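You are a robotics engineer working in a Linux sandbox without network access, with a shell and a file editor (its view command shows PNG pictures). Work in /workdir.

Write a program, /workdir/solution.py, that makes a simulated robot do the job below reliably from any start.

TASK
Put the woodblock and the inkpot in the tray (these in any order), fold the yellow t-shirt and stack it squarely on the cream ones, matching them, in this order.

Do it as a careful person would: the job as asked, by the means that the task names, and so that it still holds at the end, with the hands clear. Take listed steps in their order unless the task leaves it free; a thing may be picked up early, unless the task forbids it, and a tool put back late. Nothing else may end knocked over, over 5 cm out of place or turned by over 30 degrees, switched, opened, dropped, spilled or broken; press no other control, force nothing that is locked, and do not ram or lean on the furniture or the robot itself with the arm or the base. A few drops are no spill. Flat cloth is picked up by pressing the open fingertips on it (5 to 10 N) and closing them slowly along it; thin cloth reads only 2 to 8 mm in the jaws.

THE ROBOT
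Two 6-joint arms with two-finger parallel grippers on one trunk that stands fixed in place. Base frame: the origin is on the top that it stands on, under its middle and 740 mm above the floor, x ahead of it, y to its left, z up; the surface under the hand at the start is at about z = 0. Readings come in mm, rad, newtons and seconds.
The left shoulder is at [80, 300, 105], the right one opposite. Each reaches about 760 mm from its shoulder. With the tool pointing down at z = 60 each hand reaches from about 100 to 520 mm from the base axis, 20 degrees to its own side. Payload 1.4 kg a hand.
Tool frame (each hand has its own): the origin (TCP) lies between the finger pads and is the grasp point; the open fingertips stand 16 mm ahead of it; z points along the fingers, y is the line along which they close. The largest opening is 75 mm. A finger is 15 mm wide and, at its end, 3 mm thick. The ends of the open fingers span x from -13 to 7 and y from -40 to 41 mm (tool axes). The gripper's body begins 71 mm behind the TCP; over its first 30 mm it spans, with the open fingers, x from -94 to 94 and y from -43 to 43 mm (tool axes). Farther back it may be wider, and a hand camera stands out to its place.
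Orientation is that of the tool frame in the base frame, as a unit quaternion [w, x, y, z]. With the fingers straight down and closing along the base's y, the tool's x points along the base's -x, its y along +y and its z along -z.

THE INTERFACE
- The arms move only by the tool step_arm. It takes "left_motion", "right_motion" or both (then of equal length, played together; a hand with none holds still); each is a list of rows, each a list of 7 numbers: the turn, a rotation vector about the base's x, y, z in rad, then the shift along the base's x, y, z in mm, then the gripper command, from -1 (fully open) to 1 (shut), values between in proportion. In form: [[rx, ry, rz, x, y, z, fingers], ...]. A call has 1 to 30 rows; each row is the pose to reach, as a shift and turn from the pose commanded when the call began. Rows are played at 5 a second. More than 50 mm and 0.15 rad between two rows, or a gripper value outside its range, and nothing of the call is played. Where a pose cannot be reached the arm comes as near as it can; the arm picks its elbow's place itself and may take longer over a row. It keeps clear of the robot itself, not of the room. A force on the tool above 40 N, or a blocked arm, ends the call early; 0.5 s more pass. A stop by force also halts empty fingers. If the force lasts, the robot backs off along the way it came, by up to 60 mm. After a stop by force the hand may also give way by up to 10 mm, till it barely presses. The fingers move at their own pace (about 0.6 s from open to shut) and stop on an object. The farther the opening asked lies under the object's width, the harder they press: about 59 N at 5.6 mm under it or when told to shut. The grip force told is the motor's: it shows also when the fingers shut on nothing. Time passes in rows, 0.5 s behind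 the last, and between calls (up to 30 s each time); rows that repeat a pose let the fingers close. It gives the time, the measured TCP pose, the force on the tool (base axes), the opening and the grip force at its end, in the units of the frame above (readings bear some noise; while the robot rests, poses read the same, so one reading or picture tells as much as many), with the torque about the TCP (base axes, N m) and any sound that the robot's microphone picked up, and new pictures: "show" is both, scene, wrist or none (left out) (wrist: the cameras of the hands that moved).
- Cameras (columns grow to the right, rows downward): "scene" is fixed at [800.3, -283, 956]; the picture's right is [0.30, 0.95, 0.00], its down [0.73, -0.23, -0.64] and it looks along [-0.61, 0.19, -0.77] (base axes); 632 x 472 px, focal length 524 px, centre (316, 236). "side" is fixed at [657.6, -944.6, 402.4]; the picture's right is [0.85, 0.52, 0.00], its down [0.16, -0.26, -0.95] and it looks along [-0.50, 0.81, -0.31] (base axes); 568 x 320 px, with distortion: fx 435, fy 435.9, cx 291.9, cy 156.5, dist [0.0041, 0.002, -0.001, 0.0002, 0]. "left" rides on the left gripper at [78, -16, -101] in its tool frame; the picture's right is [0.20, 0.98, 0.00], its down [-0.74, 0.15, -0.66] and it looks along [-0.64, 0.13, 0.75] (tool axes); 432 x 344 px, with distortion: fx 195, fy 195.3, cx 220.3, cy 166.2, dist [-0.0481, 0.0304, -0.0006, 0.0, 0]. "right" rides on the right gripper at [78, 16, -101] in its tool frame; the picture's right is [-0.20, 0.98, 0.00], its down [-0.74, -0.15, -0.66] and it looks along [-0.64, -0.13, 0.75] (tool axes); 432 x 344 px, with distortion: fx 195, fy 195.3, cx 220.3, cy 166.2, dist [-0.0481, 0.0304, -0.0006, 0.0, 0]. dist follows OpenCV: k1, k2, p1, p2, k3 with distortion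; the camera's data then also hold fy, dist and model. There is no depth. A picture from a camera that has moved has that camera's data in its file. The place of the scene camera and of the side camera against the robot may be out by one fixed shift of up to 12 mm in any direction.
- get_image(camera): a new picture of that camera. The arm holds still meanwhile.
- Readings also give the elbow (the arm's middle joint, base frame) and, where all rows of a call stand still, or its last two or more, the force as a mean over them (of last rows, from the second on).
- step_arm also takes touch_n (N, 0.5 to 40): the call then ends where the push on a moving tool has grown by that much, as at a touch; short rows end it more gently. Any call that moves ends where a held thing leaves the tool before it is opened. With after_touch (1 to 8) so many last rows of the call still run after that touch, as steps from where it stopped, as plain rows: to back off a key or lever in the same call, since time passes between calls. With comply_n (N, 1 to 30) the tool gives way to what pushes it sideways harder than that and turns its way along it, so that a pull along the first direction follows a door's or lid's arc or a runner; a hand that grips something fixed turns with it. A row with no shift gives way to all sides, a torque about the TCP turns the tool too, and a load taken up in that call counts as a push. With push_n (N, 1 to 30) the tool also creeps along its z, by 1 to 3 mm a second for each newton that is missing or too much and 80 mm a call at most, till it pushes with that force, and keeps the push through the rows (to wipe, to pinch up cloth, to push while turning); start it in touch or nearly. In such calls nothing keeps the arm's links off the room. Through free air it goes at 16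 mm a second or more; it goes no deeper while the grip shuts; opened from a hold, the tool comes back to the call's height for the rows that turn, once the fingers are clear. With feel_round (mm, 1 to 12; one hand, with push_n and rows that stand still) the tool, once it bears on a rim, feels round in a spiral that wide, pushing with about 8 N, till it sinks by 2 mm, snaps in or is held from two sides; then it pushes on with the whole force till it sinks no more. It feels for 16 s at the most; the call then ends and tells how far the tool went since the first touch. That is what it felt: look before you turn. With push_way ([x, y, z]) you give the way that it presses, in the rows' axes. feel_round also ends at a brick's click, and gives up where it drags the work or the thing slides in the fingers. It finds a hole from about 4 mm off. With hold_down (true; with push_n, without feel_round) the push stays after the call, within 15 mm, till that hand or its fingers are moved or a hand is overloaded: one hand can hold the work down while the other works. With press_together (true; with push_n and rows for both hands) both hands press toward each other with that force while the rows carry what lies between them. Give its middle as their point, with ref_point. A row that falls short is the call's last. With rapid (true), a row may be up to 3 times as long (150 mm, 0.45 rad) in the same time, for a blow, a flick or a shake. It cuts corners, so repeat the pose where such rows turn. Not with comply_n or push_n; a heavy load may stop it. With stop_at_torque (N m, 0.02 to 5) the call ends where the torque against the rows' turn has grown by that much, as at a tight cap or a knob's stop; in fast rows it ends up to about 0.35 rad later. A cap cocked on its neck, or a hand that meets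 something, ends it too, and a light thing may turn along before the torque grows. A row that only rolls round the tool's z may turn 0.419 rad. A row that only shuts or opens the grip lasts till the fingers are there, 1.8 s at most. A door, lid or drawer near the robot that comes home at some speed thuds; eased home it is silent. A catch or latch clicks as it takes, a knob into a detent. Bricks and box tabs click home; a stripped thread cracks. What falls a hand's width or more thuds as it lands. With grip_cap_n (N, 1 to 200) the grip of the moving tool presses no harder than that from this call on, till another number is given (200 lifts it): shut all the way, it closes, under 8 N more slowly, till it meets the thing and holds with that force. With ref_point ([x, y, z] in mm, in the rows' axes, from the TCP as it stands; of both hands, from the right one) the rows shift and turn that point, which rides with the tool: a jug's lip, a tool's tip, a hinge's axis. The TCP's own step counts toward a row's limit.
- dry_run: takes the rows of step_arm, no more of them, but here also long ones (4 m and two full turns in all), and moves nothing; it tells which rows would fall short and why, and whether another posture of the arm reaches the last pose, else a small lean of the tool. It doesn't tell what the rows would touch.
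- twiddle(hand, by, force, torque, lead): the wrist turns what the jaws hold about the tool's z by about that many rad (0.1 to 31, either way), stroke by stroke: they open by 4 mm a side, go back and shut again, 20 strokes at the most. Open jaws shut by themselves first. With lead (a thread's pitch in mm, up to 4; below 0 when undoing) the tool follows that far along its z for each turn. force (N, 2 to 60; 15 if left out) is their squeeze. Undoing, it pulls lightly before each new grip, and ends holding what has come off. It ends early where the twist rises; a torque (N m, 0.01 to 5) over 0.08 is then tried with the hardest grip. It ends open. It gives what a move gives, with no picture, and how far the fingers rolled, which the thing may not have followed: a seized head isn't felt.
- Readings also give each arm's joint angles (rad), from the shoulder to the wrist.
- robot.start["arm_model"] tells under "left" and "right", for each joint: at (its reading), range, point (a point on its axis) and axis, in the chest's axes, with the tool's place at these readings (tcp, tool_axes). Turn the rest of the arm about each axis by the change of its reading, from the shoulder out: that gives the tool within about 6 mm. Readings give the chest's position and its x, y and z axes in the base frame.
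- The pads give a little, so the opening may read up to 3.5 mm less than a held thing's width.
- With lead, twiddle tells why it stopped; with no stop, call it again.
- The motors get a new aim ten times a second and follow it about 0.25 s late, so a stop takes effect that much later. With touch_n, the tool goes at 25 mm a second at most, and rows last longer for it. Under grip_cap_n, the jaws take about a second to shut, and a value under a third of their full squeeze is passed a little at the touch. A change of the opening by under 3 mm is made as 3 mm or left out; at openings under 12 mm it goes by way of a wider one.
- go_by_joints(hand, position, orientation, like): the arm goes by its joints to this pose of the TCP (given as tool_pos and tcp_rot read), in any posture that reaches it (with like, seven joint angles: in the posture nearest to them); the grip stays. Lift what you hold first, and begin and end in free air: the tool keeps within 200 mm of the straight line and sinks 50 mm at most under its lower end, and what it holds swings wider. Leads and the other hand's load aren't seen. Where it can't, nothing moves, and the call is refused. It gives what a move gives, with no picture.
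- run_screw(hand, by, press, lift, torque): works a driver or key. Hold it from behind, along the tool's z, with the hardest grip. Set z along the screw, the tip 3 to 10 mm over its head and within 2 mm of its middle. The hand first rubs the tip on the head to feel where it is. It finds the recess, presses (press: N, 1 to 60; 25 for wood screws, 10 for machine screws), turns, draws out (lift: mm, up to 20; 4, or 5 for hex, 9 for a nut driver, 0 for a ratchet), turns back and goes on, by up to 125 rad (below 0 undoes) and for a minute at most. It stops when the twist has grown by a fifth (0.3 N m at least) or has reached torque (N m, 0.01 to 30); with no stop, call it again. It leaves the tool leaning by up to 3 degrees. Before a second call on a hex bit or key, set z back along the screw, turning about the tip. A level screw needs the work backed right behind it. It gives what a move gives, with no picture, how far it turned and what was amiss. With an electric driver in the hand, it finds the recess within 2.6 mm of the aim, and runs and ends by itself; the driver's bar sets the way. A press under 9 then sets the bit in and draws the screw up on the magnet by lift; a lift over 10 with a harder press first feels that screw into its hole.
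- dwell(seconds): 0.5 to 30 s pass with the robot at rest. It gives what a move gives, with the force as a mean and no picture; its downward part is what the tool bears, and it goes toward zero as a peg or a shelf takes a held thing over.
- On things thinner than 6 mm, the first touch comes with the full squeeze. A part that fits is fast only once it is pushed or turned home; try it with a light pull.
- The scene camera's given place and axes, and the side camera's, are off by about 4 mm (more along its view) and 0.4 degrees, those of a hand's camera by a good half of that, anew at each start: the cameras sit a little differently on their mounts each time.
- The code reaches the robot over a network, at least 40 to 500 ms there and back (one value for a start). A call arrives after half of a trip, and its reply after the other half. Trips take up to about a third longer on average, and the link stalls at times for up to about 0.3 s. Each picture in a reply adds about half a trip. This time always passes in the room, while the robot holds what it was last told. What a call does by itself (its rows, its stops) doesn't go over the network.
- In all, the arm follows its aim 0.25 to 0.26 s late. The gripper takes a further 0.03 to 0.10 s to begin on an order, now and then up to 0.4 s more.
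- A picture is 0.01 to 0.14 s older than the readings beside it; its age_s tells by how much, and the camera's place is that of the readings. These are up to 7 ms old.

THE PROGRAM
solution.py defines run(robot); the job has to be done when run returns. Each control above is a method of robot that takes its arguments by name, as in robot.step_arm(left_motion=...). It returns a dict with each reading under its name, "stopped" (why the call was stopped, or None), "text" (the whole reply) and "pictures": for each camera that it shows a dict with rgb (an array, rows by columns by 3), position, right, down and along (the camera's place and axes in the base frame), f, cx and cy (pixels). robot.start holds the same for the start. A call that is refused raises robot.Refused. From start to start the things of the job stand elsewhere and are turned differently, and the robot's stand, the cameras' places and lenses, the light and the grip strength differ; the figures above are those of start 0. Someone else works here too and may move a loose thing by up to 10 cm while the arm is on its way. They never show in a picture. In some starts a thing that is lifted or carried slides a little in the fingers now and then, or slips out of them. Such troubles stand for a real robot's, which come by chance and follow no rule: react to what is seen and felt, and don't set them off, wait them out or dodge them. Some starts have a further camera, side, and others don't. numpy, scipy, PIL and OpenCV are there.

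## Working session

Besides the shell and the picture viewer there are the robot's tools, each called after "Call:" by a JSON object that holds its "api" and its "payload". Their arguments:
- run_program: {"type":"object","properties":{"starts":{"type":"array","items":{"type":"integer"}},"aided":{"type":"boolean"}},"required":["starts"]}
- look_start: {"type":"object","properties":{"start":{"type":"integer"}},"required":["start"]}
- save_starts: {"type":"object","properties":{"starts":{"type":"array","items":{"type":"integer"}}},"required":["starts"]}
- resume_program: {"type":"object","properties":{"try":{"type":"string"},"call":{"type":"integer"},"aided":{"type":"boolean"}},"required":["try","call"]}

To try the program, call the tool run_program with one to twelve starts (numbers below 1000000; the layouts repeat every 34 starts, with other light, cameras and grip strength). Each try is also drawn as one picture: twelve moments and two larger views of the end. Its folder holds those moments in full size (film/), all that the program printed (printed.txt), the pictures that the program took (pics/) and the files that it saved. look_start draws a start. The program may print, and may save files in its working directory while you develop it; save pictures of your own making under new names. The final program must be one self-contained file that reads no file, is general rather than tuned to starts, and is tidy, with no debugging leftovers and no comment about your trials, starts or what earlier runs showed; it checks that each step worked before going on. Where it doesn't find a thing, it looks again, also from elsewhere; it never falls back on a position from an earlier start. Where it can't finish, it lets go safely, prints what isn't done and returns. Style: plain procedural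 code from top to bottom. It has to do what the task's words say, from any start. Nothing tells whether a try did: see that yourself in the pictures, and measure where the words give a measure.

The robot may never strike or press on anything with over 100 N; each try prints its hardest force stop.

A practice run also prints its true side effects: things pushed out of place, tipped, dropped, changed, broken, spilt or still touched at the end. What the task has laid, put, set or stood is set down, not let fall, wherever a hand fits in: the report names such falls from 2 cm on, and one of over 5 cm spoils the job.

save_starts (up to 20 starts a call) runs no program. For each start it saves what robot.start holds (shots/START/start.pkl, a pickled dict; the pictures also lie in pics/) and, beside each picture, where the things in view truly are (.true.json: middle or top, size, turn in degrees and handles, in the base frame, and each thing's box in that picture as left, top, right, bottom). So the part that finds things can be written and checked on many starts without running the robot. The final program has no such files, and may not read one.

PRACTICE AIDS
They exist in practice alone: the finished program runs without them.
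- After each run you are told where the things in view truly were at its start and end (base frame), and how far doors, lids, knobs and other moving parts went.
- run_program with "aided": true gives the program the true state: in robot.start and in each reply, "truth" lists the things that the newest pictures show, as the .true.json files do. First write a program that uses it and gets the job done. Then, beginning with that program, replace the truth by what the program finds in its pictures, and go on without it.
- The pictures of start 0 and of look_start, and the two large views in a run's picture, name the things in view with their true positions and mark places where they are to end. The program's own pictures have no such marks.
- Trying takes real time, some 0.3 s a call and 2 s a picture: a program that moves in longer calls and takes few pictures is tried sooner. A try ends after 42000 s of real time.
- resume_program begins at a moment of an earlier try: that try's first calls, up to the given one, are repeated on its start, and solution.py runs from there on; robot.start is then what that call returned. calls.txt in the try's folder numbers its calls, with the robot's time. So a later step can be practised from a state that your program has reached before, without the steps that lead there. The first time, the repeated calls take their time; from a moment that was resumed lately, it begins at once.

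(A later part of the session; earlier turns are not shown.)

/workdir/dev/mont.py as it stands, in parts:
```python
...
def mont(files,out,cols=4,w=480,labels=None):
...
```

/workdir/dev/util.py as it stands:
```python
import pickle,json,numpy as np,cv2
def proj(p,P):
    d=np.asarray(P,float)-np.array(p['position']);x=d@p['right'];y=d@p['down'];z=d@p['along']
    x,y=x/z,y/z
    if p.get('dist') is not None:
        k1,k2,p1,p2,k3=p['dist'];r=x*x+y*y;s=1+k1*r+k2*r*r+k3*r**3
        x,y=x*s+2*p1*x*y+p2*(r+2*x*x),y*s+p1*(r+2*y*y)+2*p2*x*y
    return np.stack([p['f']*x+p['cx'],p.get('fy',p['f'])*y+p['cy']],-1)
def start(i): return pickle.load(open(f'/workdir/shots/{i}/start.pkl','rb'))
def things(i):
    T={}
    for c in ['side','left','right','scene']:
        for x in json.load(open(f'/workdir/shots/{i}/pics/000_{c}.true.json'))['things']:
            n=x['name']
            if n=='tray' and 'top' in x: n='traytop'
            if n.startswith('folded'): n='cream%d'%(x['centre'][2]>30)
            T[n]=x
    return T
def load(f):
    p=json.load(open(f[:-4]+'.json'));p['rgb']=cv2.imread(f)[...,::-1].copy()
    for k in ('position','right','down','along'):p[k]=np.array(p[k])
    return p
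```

View /workdir/pics/m.png

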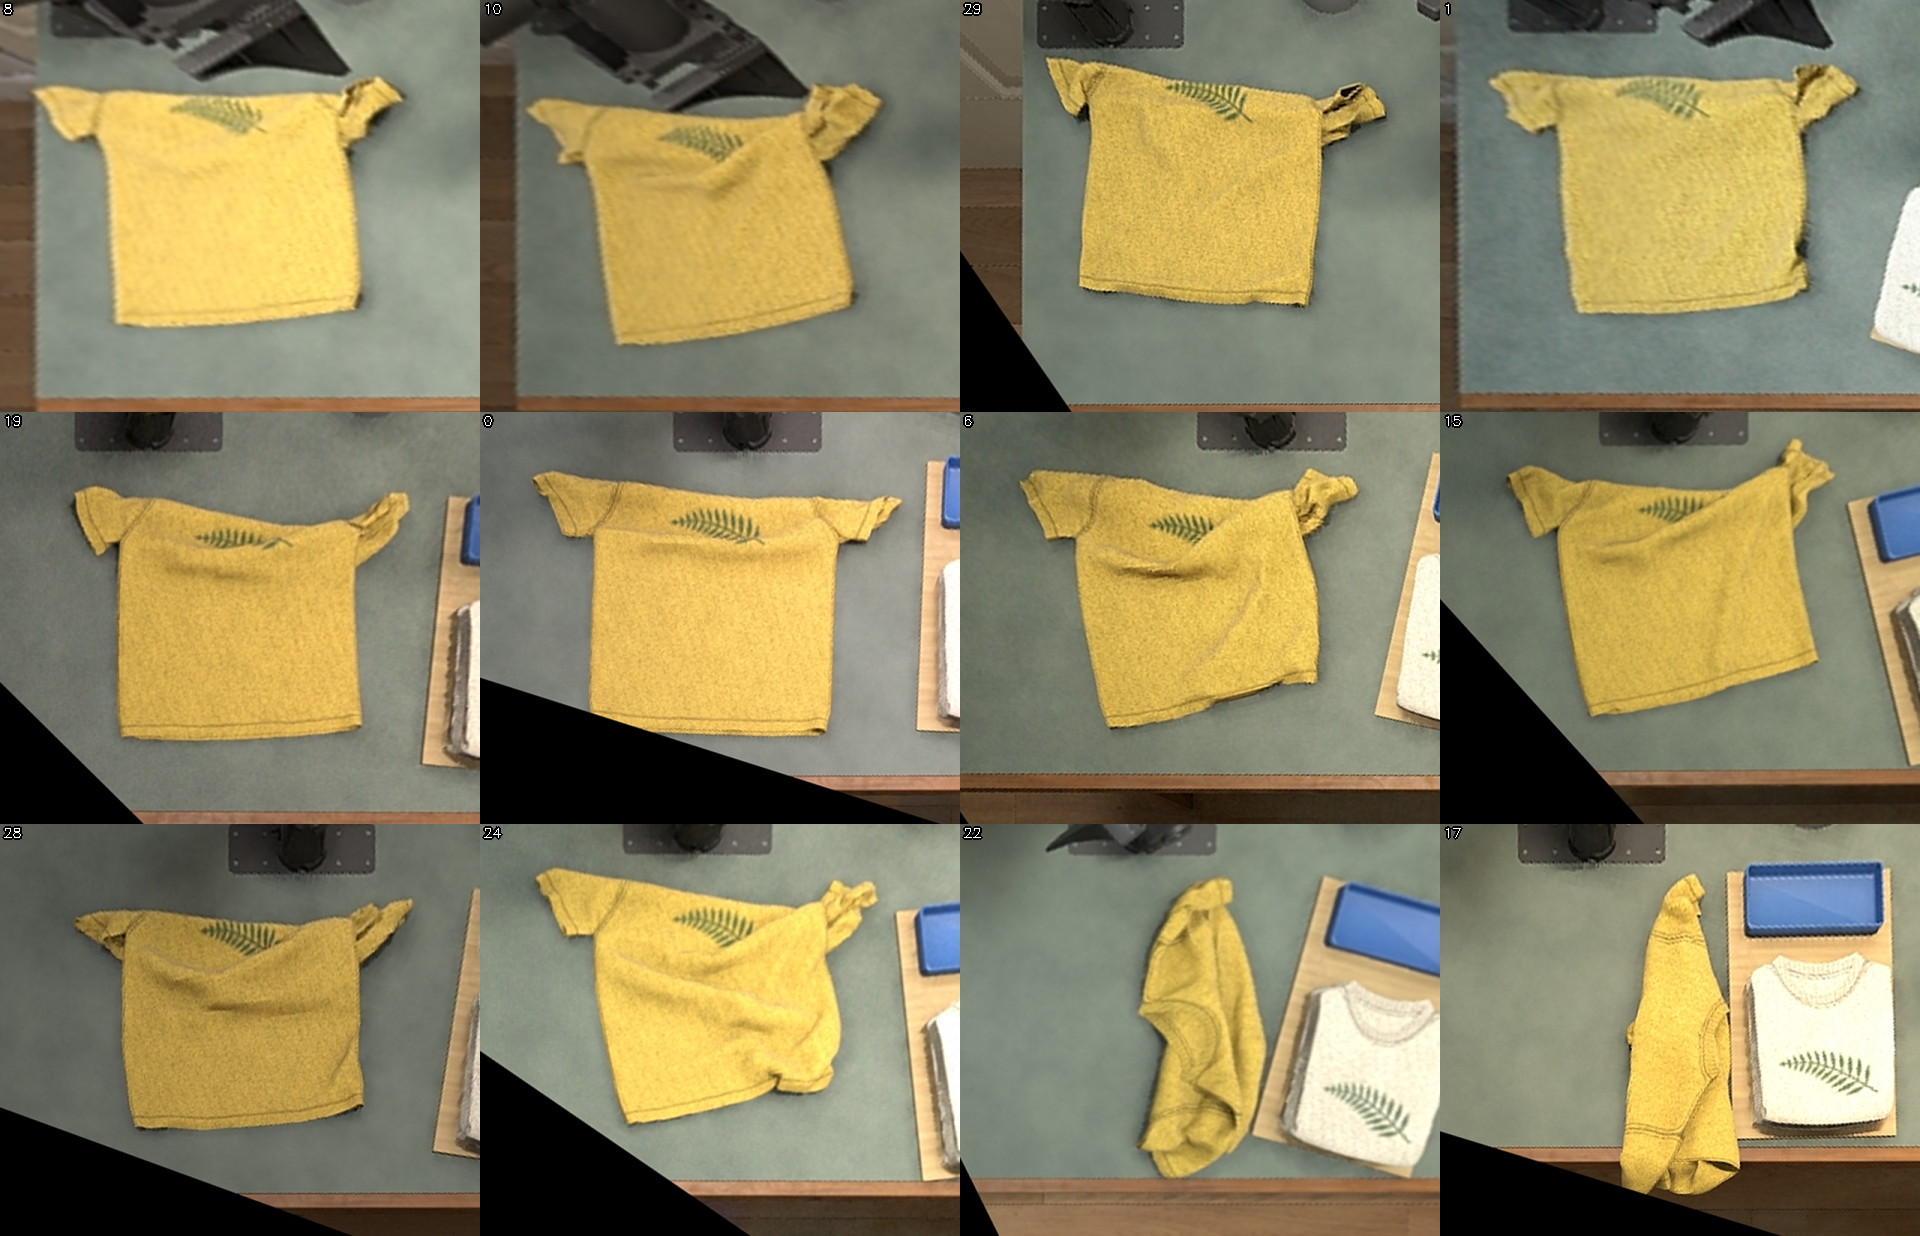

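```bash
cd /workdir; cat >> dev/util.py <<'E'
import glob
def topview(p,x0=0,x1=620,y0=-800,y1=200,z=3,s=1.):
    X,Y=np.meshgrid(np.arange(x0,x1,s),np.arange(y0,y1,s),indexing='ij')
    uv=proj(p,np.stack([X,Y,z+0*X],-1)).astype(np.float32)
    return cv2.remap(p['rgb'][...,::-1].copy(),uv[...,0],uv[...,1],cv2.INTER_CUBIC)
def log(run,i): return pickle.load(open(f'/workdir/runs/{run:03d}_start{i}/log.pkl','rb'))
def pics(run,i,tag,cam):
    """files of the pictures that camera took in calls with this tag"""
    L=log(run,i);fs=sorted(glob.glob(f'/workdir/runs/{run:03d}_start{i}/pics/*_{cam}.png'))
    tags=[e['tag'] for e in L if cam in e['r']['cams']]
    return [f for f,t in zip(fs,tags) if t==tag]
def yel(e): return ([x for x in e['r'].get('truth') or [] if x['name'].startswith('yel')] or [None])[0]
def crop(p,P,mm,n=480):
    u=proj(p,P);s=np.dot(np.array(P)-p['position'],p['along'])/p['f'];k=n/(mm/s)
    return cv2.warpAffine(p['rgb'][...,::-1].copy(),np.array([[k,0,n/2-k*u[0]],[0,k,n/2-k*u[1]]]),(n,n),flags=cv2.INTER_CUBIC)
E
python3 - <<'E'
import sys,glob;sys.path.insert(0,'dev')
from util import *;from mont import mont
R='runs/004_start'
fs=[R+'0/pics/011_scene.png',R+'0/pics/012_side.png',R+'0/pics/011_right.png',R+'0/pics/011_left.png',R+'0/pics/014_right.png',R+'0/pics/015_right.png']
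fs+=pics(4,24,'stretch','scene')+pics(4,24,'','side')[1:2]+pics(4,8,'','side')[1:2]+pics(4,22,'','side')[1:2]+pics(4,6,'','side')[1:2]+pics(4,28,'','side')[1:2]
mont(fs,'pics/m.png',4,480)
E
```

```text
(no output)
```

View /workdir/pics/m.png

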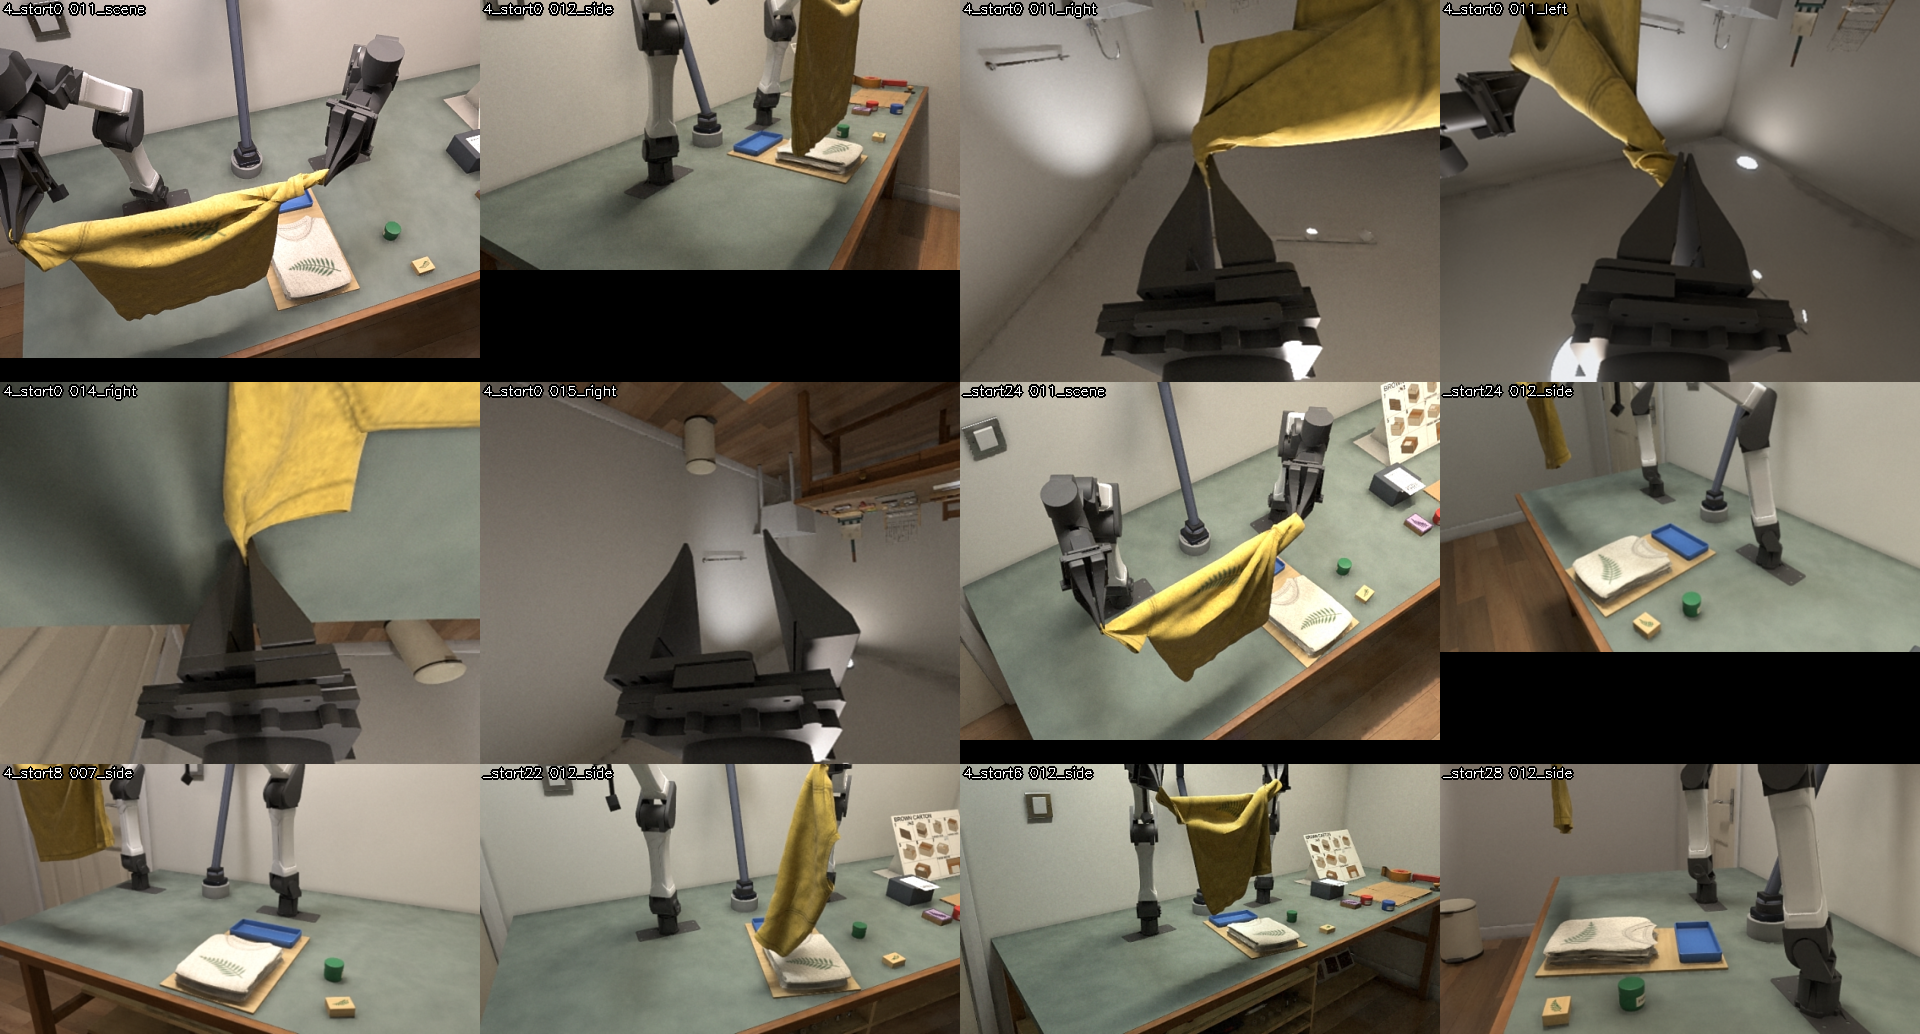

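```bash
cd /workdir
python3 - <<'E'
import sys,glob;sys.path.insert(0,'dev')
from util import *;from mont import mont
def grid(im,x0,y0,s):
    for x in range(-(-x0//50)*50,x0+int(im.shape[0]*s),50):
        q=int((x-x0)/s);cv2.line(im,(0,q),(12,q),(0,0,255));cv2.putText(im,str(x),(12,q+4),0,.4,(0,0,255))
        for y in range(-(-y0//50)*50,y0+int(im.shape[1]*s),50): cv2.circle(im,(int((y-y0)/s),q),1,(255,0,0),-1)
    for y in range(-(-y0//50)*50,y0+int(im.shape[1]*s),50): cv2.putText(im,str(y),(int((y-y0)/s)-15,10),0,.4,(0,0,255))
    return im
ims=[]
for i,y0 in ((0,-620),(24,-560),(17,-360)):
    ims.append(grid(topview(load(pics(4,i,'let','scene')[0]),90,560,y0,y0+560,s=.85),90,y0,.85))
cv2.imwrite('pics/m.png',np.hstack(ims))
E
```

```text
(no output)
```

View /workdir/pics/m.png

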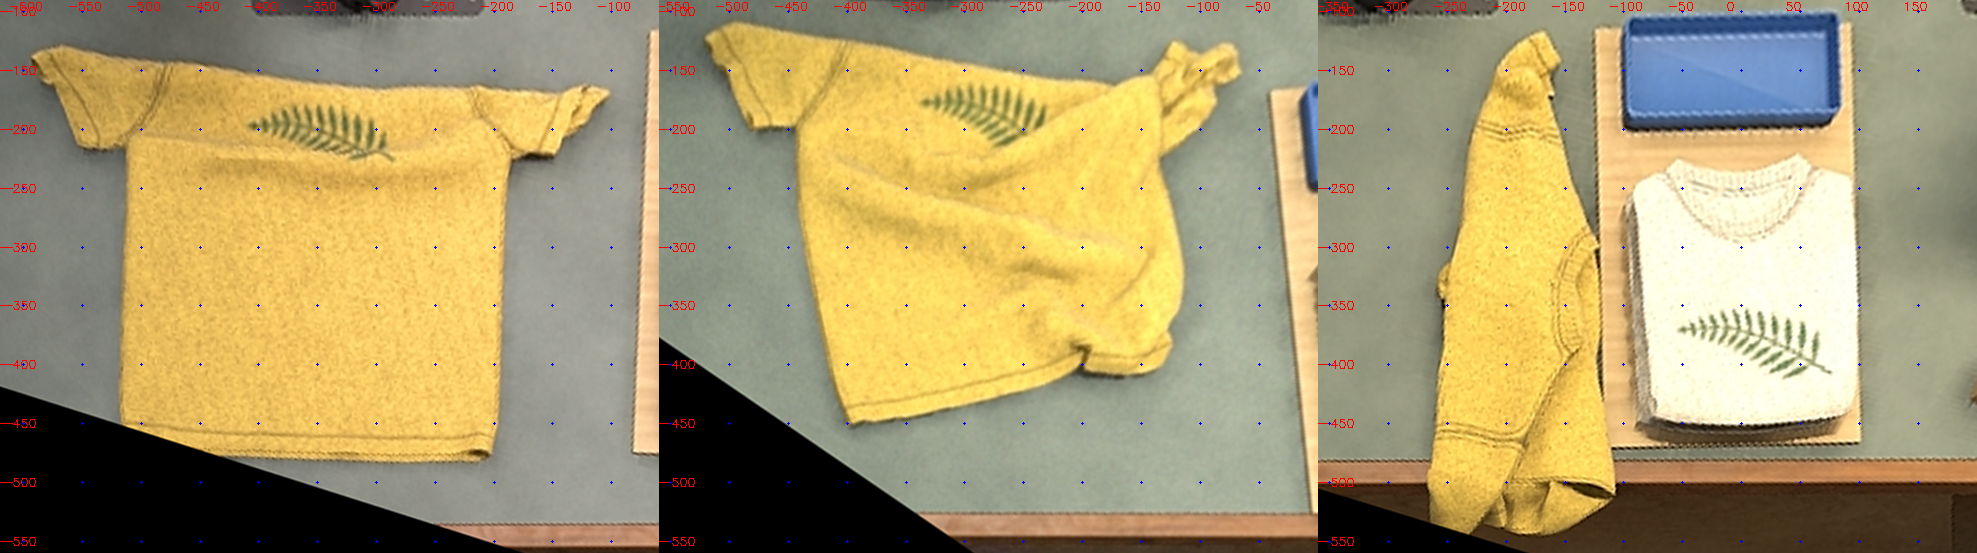

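```bash
cd /workdir; ls; ls dev; wc -l dev/*
```

```text
dev
pics
runs
shots
solution.py
start0
truths.txt
fake.py
kin.py
lib0.py
lib1.py
mont.py
p1.py
p2.py
util.py
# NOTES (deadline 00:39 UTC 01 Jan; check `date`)
## Simulator cost
- run_program: 12 starts run in PARALLEL, ~50 real s per sim s (30 alone); cloth at rest ~6. push_n pinches are very slow (4-13 sim s). Reply is ~1000 tokens/start + prints -> print little, log to log.pkl.
- A row out of reach ends the call with stopped=None (text has 'out of reach'); own IK in dev/kin.py matches readings.
- "arm would meet the robot's body" when right TCP is within ~150 mm of its base (60,-300).
## Layouts (34, shots/N has start.pkl + truth; truths.txt)
- heap has the same shape in all layouts (shift + yaw 142..177 of centre->neck). Heap frame u->neck: sleeve C corner (78,-98), other C corner (118,-27), sleeve D corner (-94,79); truth own C (72,-84), D (-72,61).
- table front edge x=480..580, right edge y=-770..-420; board right edge y=-162..+255 (mostly ~-110), pile y=-27..376, collar of the pile toward the robot. Arm plate x<100,y -400..-200.
- left arm pinch reach r<=640 from (60,300) (tilt<=35-40, camera low), tool-down reach 468.
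## Shirt: two-layer tube, body ~325 wide x ~440, sleeves droop, span ~500, fern on front. Target 189x229.
- run 004: right drags C to the left arm, left pinches C, right pinches D, lift+stretch (span 450-490), drag toward robot -> nearly flat, FRONT UP, collar (100 mm) flopped under, sleeve C often twisted. Hanging, front faces +x.
## Files: dev/kin.py (ik/fk), dev/lib1.py (motion lib), dev/util.py (proj, topview, log, pics), dev/mont.py, dev/fake.py
   43 dev/fake.py
   26 dev/kin.py
   60 dev/lib0.py
  105 dev/lib1.py
   17 dev/mont.py
   21 dev/p1.py
   52 dev/p2.py
   37 dev/util.py
  361 total
```

```bash
cd /workdir; cat dev/kin.py dev/lib1.py dev/p2.py dev/util.py dev/mont.py dev/fake.py
```

```text
import numpy as np
from scipy.spatial.transform import Rotation as Rot
DOWN = np.array([[-1.,0,0],[0,1,0],[0,0,-1]])
BASE = {'left':np.array([60.,300.,0]),'right':np.array([60.,-300.,0])}
SIGN = {'left':-1,'right':1}
L1,L2,L3,TZ,TX,KNEE=264.0,252.3,74.1,166.3,44.0,0.240
LIM=np.array([[-2.58,2.58],[-1.536,2.059],[.035,3.054],[-1.536,1.536],[-1.536,1.536],[-2.059,2.059]])
def Rz(a): c,s=np.cos(a),np.sin(a);return np.array([[c,-s,0],[s,c,0],[0,0,1]])
def Ry(a): c,s=np.cos(a),np.sin(a);return np.array([[c,0,s],[0,1,0],[-s,0,c]])
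def Rx(a): c,s=np.cos(a),np.sin(a);return np.array([[1,0,0],[0,c,-s],[0,s,c]])
def fk(h,q):
    a2=q[1];a3=q[1]+q[2]-KNEE;a4=q[1]+q[2]+q[3]+np.pi/2
    r=20+L1*np.sin(a2)+L2*np.sin(a3)+L3*np.sin(a4-np.pi/2);z=105+L1*np.cos(a2)+L2*np.cos(a3)+L3*np.cos(a4-np.pi/2)
    R=Rz(q[0])@Ry(a4-np.pi/2)@Rx(q[4])@Rz(q[5])
    return BASE[h]+Rz(q[0])@[r,0,z]+R@[TX,0,TZ],R
def ik(h,p,R):
    w=p-R@[TX,0,TZ]-BASE[h]
    q0=np.arctan2(w[1],w[0]);M=Rz(-q0)@R
    a4=np.arctan2(M[0,2],M[2,2]);a4+=2*np.pi*(a4<-1)
    q4=np.arcsin(np.clip(-M[1,2],-1,1));q5=np.arctan2(M[1,0],M[1,1])
    r=np.hypot(w[0],w[1])-20-L3*np.sin(a4);z=w[2]-105-L3*np.cos(a4)
    d=np.hypot(r,z);c=(d*d-L1*L1-L2*L2)/(2*L1*L2)
    b=np.arccos(np.clip(c,-1,1))
    q1=np.arctan2(r,z)-np.arctan2(L2*np.sin(b),L1+L2*np.cos(b))
    q=np.array([q0,q1,b+KNEE,a4-q1-b-KNEE,q4,q5])
    return q,min(np.min(q-LIM[:,0]),np.min(LIM[:,1]-q),(L1+L2-d)/100)
import cv2, time, pickle, os
S = {}
T0=time.time()
def quat_R(q): return Rot.from_quat([q[1],q[2],q[3],q[0]]).as_matrix()
def tool(yaw,tilt=0): return Rz(np.radians(yaw))@Ry(-np.radians(tilt))@DOWN
def azim(h,p): return np.degrees(np.arctan2(p[1]-BASE[h][1],p[0]-BASE[h][0]))
def fit(h,p,R,m=.05):
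    a=np.radians(azim(h,p));ax=np.array([np.sin(a),-np.cos(a),0])
    for d in range(0,111,1):
        for s in (1,-1):
            Q=Rot.from_rotvec(ax*s*np.radians(d)).as_matrix()@R
            if ik(h,p,Q)[1]>=m: return Q
    return None
def init(robot):
    S['robot']=robot; S['r']=robot.start; S['log']=[]; S['truth']={}
    keep(robot.start,'start',None)
    for h in BASE:
        S[h]=dict(p=np.array(robot.start[h+'_tool_pos'],float),R=quat_R(robot.start[h+'_tcp_rot']),g=-1. if robot.start[h+'_grip_width']>60 else 1.)
        S[h]['W']=S[h]['R']
def keep(r,tag,args):
    for x in r.get('truth') or []: S['truth'][x['name']]=x
    q={k:v for k,v in r.items() if k!='pictures'};q['cams']={c:{k:v for k,v in p.items() if k!='rgb'} for c,p in (r.get('pictures') or {}).items()}
    S['log'].append(dict(tag=tag,args=args,r=q,wall=time.time(),cmd={h:dict(S[h]) for h in BASE if h in S}))
    with open('log.pkl','wb') as f: pickle.dump(S['log'],f)
def pos(h): return np.array(S['r'][h+'_tool_pos'],float)
def ori(h): return quat_R(S['r'][h+'_tcp_rot'])
def play(paths,tag='',**kw):
    n=max(len(v) for v in paths.values())
    for k in range(0,n,30):
        a={};big=False
        for h,v in paths.items():
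            v=(v+[v[-1]]*(n-len(v)))[k:k+30]
            a[h+'_motion']=[[*map(float,Rot.from_matrix(R@S[h]['R'].T).as_rotvec()),*map(float,p-S[h]['p']),float(g)] for p,R,g in v]
            for (p0,R0,_),(p1,R1,_) in zip([(S[h]['p'],S[h]['R'],0)]+v,v):
                big|=np.linalg.norm(p1-p0)>49.5 or Rot.from_matrix(R1@R0.T).magnitude()>.148
            S[h].update(p=v[-1][0].copy(),R=v[-1][1],g=v[-1][2])
        a.update(kw)
        if big:a['rapid']=True
        if k+30<n:a.pop('show',None)
        r=S['r']=S['robot'].step_arm(**a)
        bad=r['stopped'] or 'out of reach' in r['text']
        if bad:
            print('STOP',tag,[l for l in r['text'].split('\n') if ': [' not in l and '_' not in l[:12]])
            for h in paths: S[h].update(p=pos(h),R=ori(h),W=ori(h))
        keep(r,tag,a)
        if bad: break
    return S['r']
def rows(h,way,step,turn):
    """way: list of (p,R,g) waypoints; returns per-segment needed row counts and a sampler"""
    out=[];p0,W0,g0=S[h]['p'],S[h]['W'],S[h]['g']
    for p,W,g in way:
        out.append((p0,W0,g0,p0 if p is None else np.array(p,float),W0 if W is None else W,g0 if g is None else g))
        p0,W0,g0=out[-1][3:]
    return out
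def sample(h,seg,t):
    p0,W0,g0,p1,W1,g1=seg
    q0,q1=ik(h,p0,W0)[0],ik(h,p1,W1)[0]
    p=p0+(p1-p0)*t
    # turn relative to the arm's plane so that the wrist never goes the long way round
    A0,A1=Rz(-np.radians(azim(h,p0)))@W0@DOWN.T,Rz(-np.radians(azim(h,p1)))@W1@DOWN.T
    a,b=Rot.from_matrix(A0).as_rotvec(),Rot.from_matrix(A1).as_rotvec()
    W=Rz(np.radians(azim(h,p)))@Rot.from_rotvec(a+(b-a)*t).as_matrix()@DOWN
    for _ in range(60):
        R=fit(h,p,W)
        if R is not None: break
        d=p-BASE[h]-[0,0,105];p=p-d/np.linalg.norm(d)*(8 if np.linalg.norm(d)>400 else -8)
    else: raise RuntimeError('no pose %s %s'%(h,p))
    return p,R,g0+(g1-g0)*t
def move(tag='',step=70,turn=.3,hold=0,left=None,right=None,**kw):
    ways={h:rows(h,[(list(x)+[None,None])[:3] for x in (w if isinstance(w,list) else [w])],step,turn) for h,w in (('left',left),('right',right)) if w is not None}
    paths={h:[] for h in ways}
    for k in range(max(len(w) for w in ways.values())):
        segs={h:w[k] for h,w in ways.items() if k<len(w)}
        last={h:paths[h][-1] if paths[h] else (S[h]['p'],S[h]['R'],0) for h in segs}
        st=step[k] if isinstance(step,list) else step
        n=int(max(1,*[np.ceil(np.linalg.norm(s[3]-s[0])/st) for s in segs.values()]))
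        while True:
            new={h:[sample(h,s,(i+1)/n) for i in range(n)] for h,s in segs.items()}
            worst=max(Rot.from_matrix(b[1]@a[1].T).magnitude() for h in new for a,b in zip([last[h]]+new[h],new[h]))
            if worst<=turn or n>25: break
            n=max(n+1,int(n*worst/turn))
        for h in ways: paths[h]+=new[h] if h in new else [paths[h][-1]]*n
    for h in ways: paths[h]+=[paths[h][-1]]*hold;S[h]['W']=ways[h][-1][4]
    return play(paths,tag,**kw)
def grasp_pose(h,p,close):
    """close: heading (deg) of the line along which the fingers close"""
    best=None
    for flip in (0,180):
        for d in range(-90,91,10):
            for t in range(-20,36,5):
                yaw=close-90+flip+d;R=tool(yaw,t)
                q,m=ik(h,np.array([p[0],p[1],10.]),R)
                if m<.08 or ik(h,np.array([p[0],p[1],50.]),R)[1]<.05 or abs(q[5])>1.9: continue
                c=abs(d)+.7*abs(t)+8*abs(q[5])
                if best is None or c<best[0]: best=(c,yaw,t)
    return best and ((best[1]+180)%360-180,best[2])
def gw(w): return 1-w/37.5
def pinch(tag,hands,force=7,n=5,**kw):
    play({h:[(S[h]['p'],S[h]['R'],S[h]['g'])]*4+[(S[h]['p'],S[h]['R'],S[h]['g']+(1-S[h]['g'])*(k+1)/n) for k in range(n)] for h in hands},tag,push_n=force,push_way=[0,0,-1],**kw)
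    for h in hands: S[h]['p'][2]=pos(h)[2]-4
    print(tag,[(h,pos(h),S['r'][h+'_grip_width'],S['r'][h+'_force']) for h in hands])
def snap(c,tag=''):
    r=S['robot'].get_image(camera=c);keep(r,tag,c);return r
def shirt():
    y=S['truth']['yellow t-shirt'];return np.array(y['centre']),np.array(y['own_corners']),np.array(y['neck'])
CAMS={8:591,10:604,29:864,1:674,19:710,0:800,22:416,6:735,15:620,17:810,28:838,24:873}
def run(robot):
    init(robot)
    me=min(CAMS,key=lambda k:abs(CAMS[k]-robot.start['pictures']['scene']['position'][0]));k=list(CAMS).index(me)
    c,oc,nk=shirt();d=oc[2]-oc[3];a=np.arctan2(d[1],d[0])-np.arctan2(-145,144);ad=np.degrees(a)
    H=lambda u,v,z:np.array([c[0],c[1],0])+Rz(a)@[u,v,z]
    b=S['truth']['stock board'];edge=b['centre'][1]-110-180*abs(np.cos(np.radians(b['yaw'])))
    wide=[50,40,60][k%3]
    C=H(72,-78,0);D=H(-78,72,0);up=lambda p,z:np.array([p[0],p[1],z],float)
    print('me',me,'wide',wide,'edge',edge)
    park=np.array([300,150,200.])
    move('look',left=[(up(S['left']['p'],200),),(park,tool(-30))],right=[(up(S['right']['p'],230),),(up(c,260)*[1,1,1]-40*(up(c,0)-BASE['right'])/np.linalg.norm(up(c,0)-BASE['right']),tool(azim('right',c)))],step=100,show='both')
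    outC=ad-30;outD=ad+180
    if me not in (8,10,29,1):
        yaw,t=grasp_pose('right',C,outC+90)
        move('toC',right=[(up(C,150),tool(yaw,t),gw(wide)),(up(C,32),)],hold=1,show='wrist')
        pinch('pinchC0',['right'],show='wrist')
        tgt=np.array([220,min(edge-70,-130) if me!=19 else -100,0]);turn=(90-outC+180)%360-180
        print('turn',turn,yaw,t)
        z=[60,150,250][k%3]
        y2=np.clip((yaw+turn-azim('right',tgt)+180)%360-180,-105,105)+azim('right',tgt);turn=y2-yaw
        move('dragC',right=[(up(C,z),),(up(tgt,z)-[0,50,0],),(up(tgt,24),tool(y2,0))],step=50,show='scene')
        move('letC',right=[(None,None,gw(40)),(None,),(up(tgt,160),),([260,-380,260],tool(-40),-1)],show='both')
        outC+=turn
        c,oc,nk=shirt()
        C=up(oc[2],0)
        if np.linalg.norm(oc[3,:2]-D[:2])>32:
            print('D moved',oc[3]-D);v=oc[3]-c;outD=np.degrees(np.arctan2(v[1],v[0]));D=up(oc[3],0)
    if not grasp_pose('left',C,outC+90) or not grasp_pose('right',D,outD+90): print('unreachable',C,D);return
    yl,tl=grasp_pose('left',C,outC+90);yr,tr=grasp_pose('right',D,outD+90)
    print('grasps',yl,tl,yr,tr,outC,outD)
    move('toCD',left=[(up(C,170),tool(yl,tl),gw(wide)),(up(C,32),)],right=[(up(D,170),tool(yr,tr),gw(wide)),(up(D,32),)],hold=1,show='wrist')
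    pinch('pinchCD',['left','right'],show='both')
    yL=min(edge-40,50)
    mid=max(yL-200,-250)
    L=lambda x,s,z:np.array([x,mid+s/2,z]);Rr=lambda x,s,z:np.array([x,mid-s/2,z])
    move('lift',left=[(up(C,150),),(L(430,330,520),tool(-50,60))],right=[(up(D,150),),(Rr(430,330,520),tool(-10,60))],step=50,hold=3,show='both')
    snap('side')
    c,oc,nk=shirt();span=np.linalg.norm(oc[2]-nk)+np.linalg.norm(oc[3]-nk);print('span',span,oc,nk,S['r']['left_grip_width'],S['r']['right_grip_width'])
    span=float(np.clip(span+10,330,560))
    move('stretch',left=(L(430,span,520),),right=(Rr(430,span,520),),step=25,hold=2,show='both')
    snap('side')
    c,oc,nk=shirt();print('span',np.linalg.norm(oc[2]-nk)+np.linalg.norm(oc[3]-nk),oc,nk)
    if k%2:
        move('shake',left=[(L(430,span-30,z),) for z in (420,540,420,520)],right=[(Rr(430,span-30,z),) for z in (420,540,420,520)],step=130,turn=.44,hold=2,show='scene')
    mid=yL-span/2
    xe=S['truth'].get('purple block',{'centre':[350]})['centre'][0]+180
    x0=xe+(40 if k%4<2 else -30);z0=150 if k%4<2 else 400
    way=[(x0,480),(x0,z0),(180,70),(135,26)] if k%4<2 else [(x0,500),(x0,z0),(180,70),(135,26)]
    move('lay',left=[(L(x,span,z),tool(azim('left',L(x,span,z)),0 if z<100 else 40)) for x,z in way],right=[(Rr(x,span,z),tool(azim('right',Rr(x,span,z)),0 if z<100 else 40)) for x,z in way],step=[70,70,45,30],show='both')
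    move('let',left=[(None,None,gw(50)),(None,),(L(135,span,180),),([250,200,250],tool(-30))],right=[(None,None,gw(50)),(None,),(Rr(135,span,180),),([200,mid-100,380],tool(azim('right',[300,mid-100]),10))],show='both')
    snap('side');print(shirt())
import pickle,json,numpy as np,cv2
def proj(p,P):
    d=np.asarray(P,float)-np.array(p['position']);x=d@p['right'];y=d@p['down'];z=d@p['along']
    x,y=x/z,y/z
    if p.get('dist') is not None:
        k1,k2,p1,p2,k3=p['dist'];r=x*x+y*y;s=1+k1*r+k2*r*r+k3*r**3
        x,y=x*s+2*p1*x*y+p2*(r+2*x*x),y*s+p1*(r+2*y*y)+2*p2*x*y
    return np.stack([p['f']*x+p['cx'],p.get('fy',p['f'])*y+p['cy']],-1)
def start(i): return pickle.load(open(f'/workdir/shots/{i}/start.pkl','rb'))
def things(i):
    T={}
    for c in ['side','left','right','scene']:
        for x in json.load(open(f'/workdir/shots/{i}/pics/000_{c}.true.json'))['things']:
            n=x['name']
            if n=='tray' and 'top' in x: n='traytop'
            if n.startswith('folded'): n='cream%d'%(x['centre'][2]>30)
            T[n]=x
    return T
def load(f):
    p=json.load(open(f[:-4]+'.json'));p['rgb']=cv2.imread(f)[...,::-1].copy()
    for k in ('position','right','down','along'):p[k]=np.array(p[k])
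    return p
import glob
def topview(p,x0=0,x1=620,y0=-800,y1=200,z=3,s=1.):
    X,Y=np.meshgrid(np.arange(x0,x1,s),np.arange(y0,y1,s),indexing='ij')
    uv=proj(p,np.stack([X,Y,z+0*X],-1)).astype(np.float32)
    return cv2.remap(p['rgb'][...,::-1].copy(),uv[...,0],uv[...,1],cv2.INTER_CUBIC)
def log(run,i): return pickle.load(open(f'/workdir/runs/{run:03d}_start{i}/log.pkl','rb'))
def pics(run,i,tag,cam):
    """files of the pictures that camera took in calls with this tag"""
    L=log(run,i);fs=sorted(glob.glob(f'/workdir/runs/{run:03d}_start{i}/pics/*_{cam}.png'))
    tags=[e['tag'] for e in L if cam in e['r']['cams']]
    return [f for f,t in zip(fs,tags) if t==tag]
def yel(e): return ([x for x in e['r'].get('truth') or [] if x['name'].startswith('yel')] or [None])[0]
def crop(p,P,mm,n=480):
    u=proj(p,P);s=np.dot(np.array(P)-p['position'],p['along'])/p['f'];k=n/(mm/s)
    return cv2.warpAffine(p['rgb'][...,::-1].copy(),np.array([[k,0,n/2-k*u[0]],[0,k,n/2-k*u[1]]]),(n,n),flags=cv2.INTER_CUBIC)
import sys,cv2,numpy as np
def mont(files,out,cols=4,w=480,labels=None):
    ims=[]
    for k,f in enumerate(files):
        im=cv2.imread(f) if isinstance(f,str) else f
        im=cv2.resize(im,(w,int(w*im.shape[0]/im.shape[1])),interpolation=cv2.INTER_CUBIC if w>im.shape[1] else cv2.INTER_AREA)
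        t=labels[k] if labels else (f.split('/')[-3][-8:]+' '+f.split('/')[-1][:-4] if isinstance(f,str) else str(k))
        cv2.putText(im,t,(3,13),0,.45,(0,0,0),3);cv2.putText(im,t,(3,13),0,.45,(255,255,255),1)
        ims.append(im)
    rows=[]
    for k in range(0,len(ims),cols):
        r=ims[k:k+cols];h=max(i.shape[0] for i in r)
        r=[np.pad(i,((0,h-i.shape[0]),(0,0),(0,0))) for i in r]
        r=np.hstack(r);rows.append(np.pad(r,((0,0),(0,cols*w-r.shape[1]),(0,0))))
    cv2.imwrite(out,np.vstack(rows))
if __name__=='__main__':
    mont(sys.argv[3:],'/workdir/pics/m.png',int(sys.argv[1]),int(sys.argv[2]))
"""kinematic stand-in for the robot: checks rows, reach and the row limits"""
import sys,os,pickle,json,numpy as np,time
sys.path.insert(0,'/workdir/dev')
from kin import *;import util
class Fake:
    class Refused(Exception): pass
    def __init__(s,i):
        s.start=util.start(i);s.start['truth']=[x for c in ('side','scene') for x in json.load(open(f'/workdir/shots/{i}/pics/000_{c}.true.json'))['things']]
        s.c={};s.t=0;s.n=0
        for h in BASE:
            q=s.start[h+'_tcp_rot'];s.c[h]=(np.array(s.start[h+'_tool_pos']),Rot.from_quat([*q[1:],q[0]]).as_matrix(),-1)
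    def rep(s):
        r=dict(s.start);r['time_s']=s.t
        for h,(p,R,g) in s.c.items():
            q=Rot.from_matrix(R).as_quat();r[h+'_tool_pos']=list(p);r[h+'_tcp_rot']=[q[3],*q[:3]];r[h+'_grip_width']=max(4,37.5*(1-g))
        return r
    def get_image(s,camera): s.t+=.3;return s.rep()
    def step_arm(s,left_motion=None,right_motion=None,rapid=False,push_n=None,**kw):
        s.n+=1
        if left_motion and right_motion: assert len(left_motion)==len(right_motion)
        for h,m in (('left',left_motion),('right',right_motion)):
            if not m: continue
            assert 1<=len(m)<=30 and not(rapid and push_n)
            p0,R0,_=s.c[h];lp,lR=p0,R0;k=3 if rapid else 1;lq=ik(h,p0,R0)[0]
            for row in m:
                p=p0+row[3:6];R=Rot.from_rotvec(row[:3]).as_matrix()@R0
                assert np.linalg.norm(p-lp)<=50*k and Rot.from_matrix(R@lR.T).magnitude()<=.15*k and abs(row[6])<=1,(h,s.n,np.linalg.norm(p-lp),Rot.from_matrix(R@lR.T).magnitude(),row[6])
                q,mg=ik(h,p,R)
                if mg<0: print('UNREACH',s.n,h,p.round(),q.round(2))
                if np.abs(q-lq).max()>.6: print('JUMP',s.n,h,p.round(),(q-lq).round(2))
                cam=p+R@[78,16 if h=='right' else -16,-101]
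                if cam[2]<40: print('CAMLOW',s.n,h,cam.round())
                lp,lR,lq=p,R,q
            if push_n: lp=np.array([lp[0],lp[1],16.])
            s.c[h]=(lp,lR,m[-1][6])
        s.t+=len(left_motion or right_motion)*.2+.8
        return s.rep()
if __name__=='__main__':
    src=open('/workdir/solution.py').read();os.makedirs('/tmp/fk',exist_ok=True);os.chdir('/tmp/fk')
    for i in map(int,sys.argv[1:]):
        g={};exec(compile(src,'solution.py','exec'),g);f=Fake(i);t=time.time()
        pr=print;g['print']=lambda *a,**k:None if os.environ.get('Q') else pr(*a,**k)
        g['run'](f);print('start',i,'time',round(f.t,1),'calls',f.n,'cpu',round(time.time()-t,1))
```

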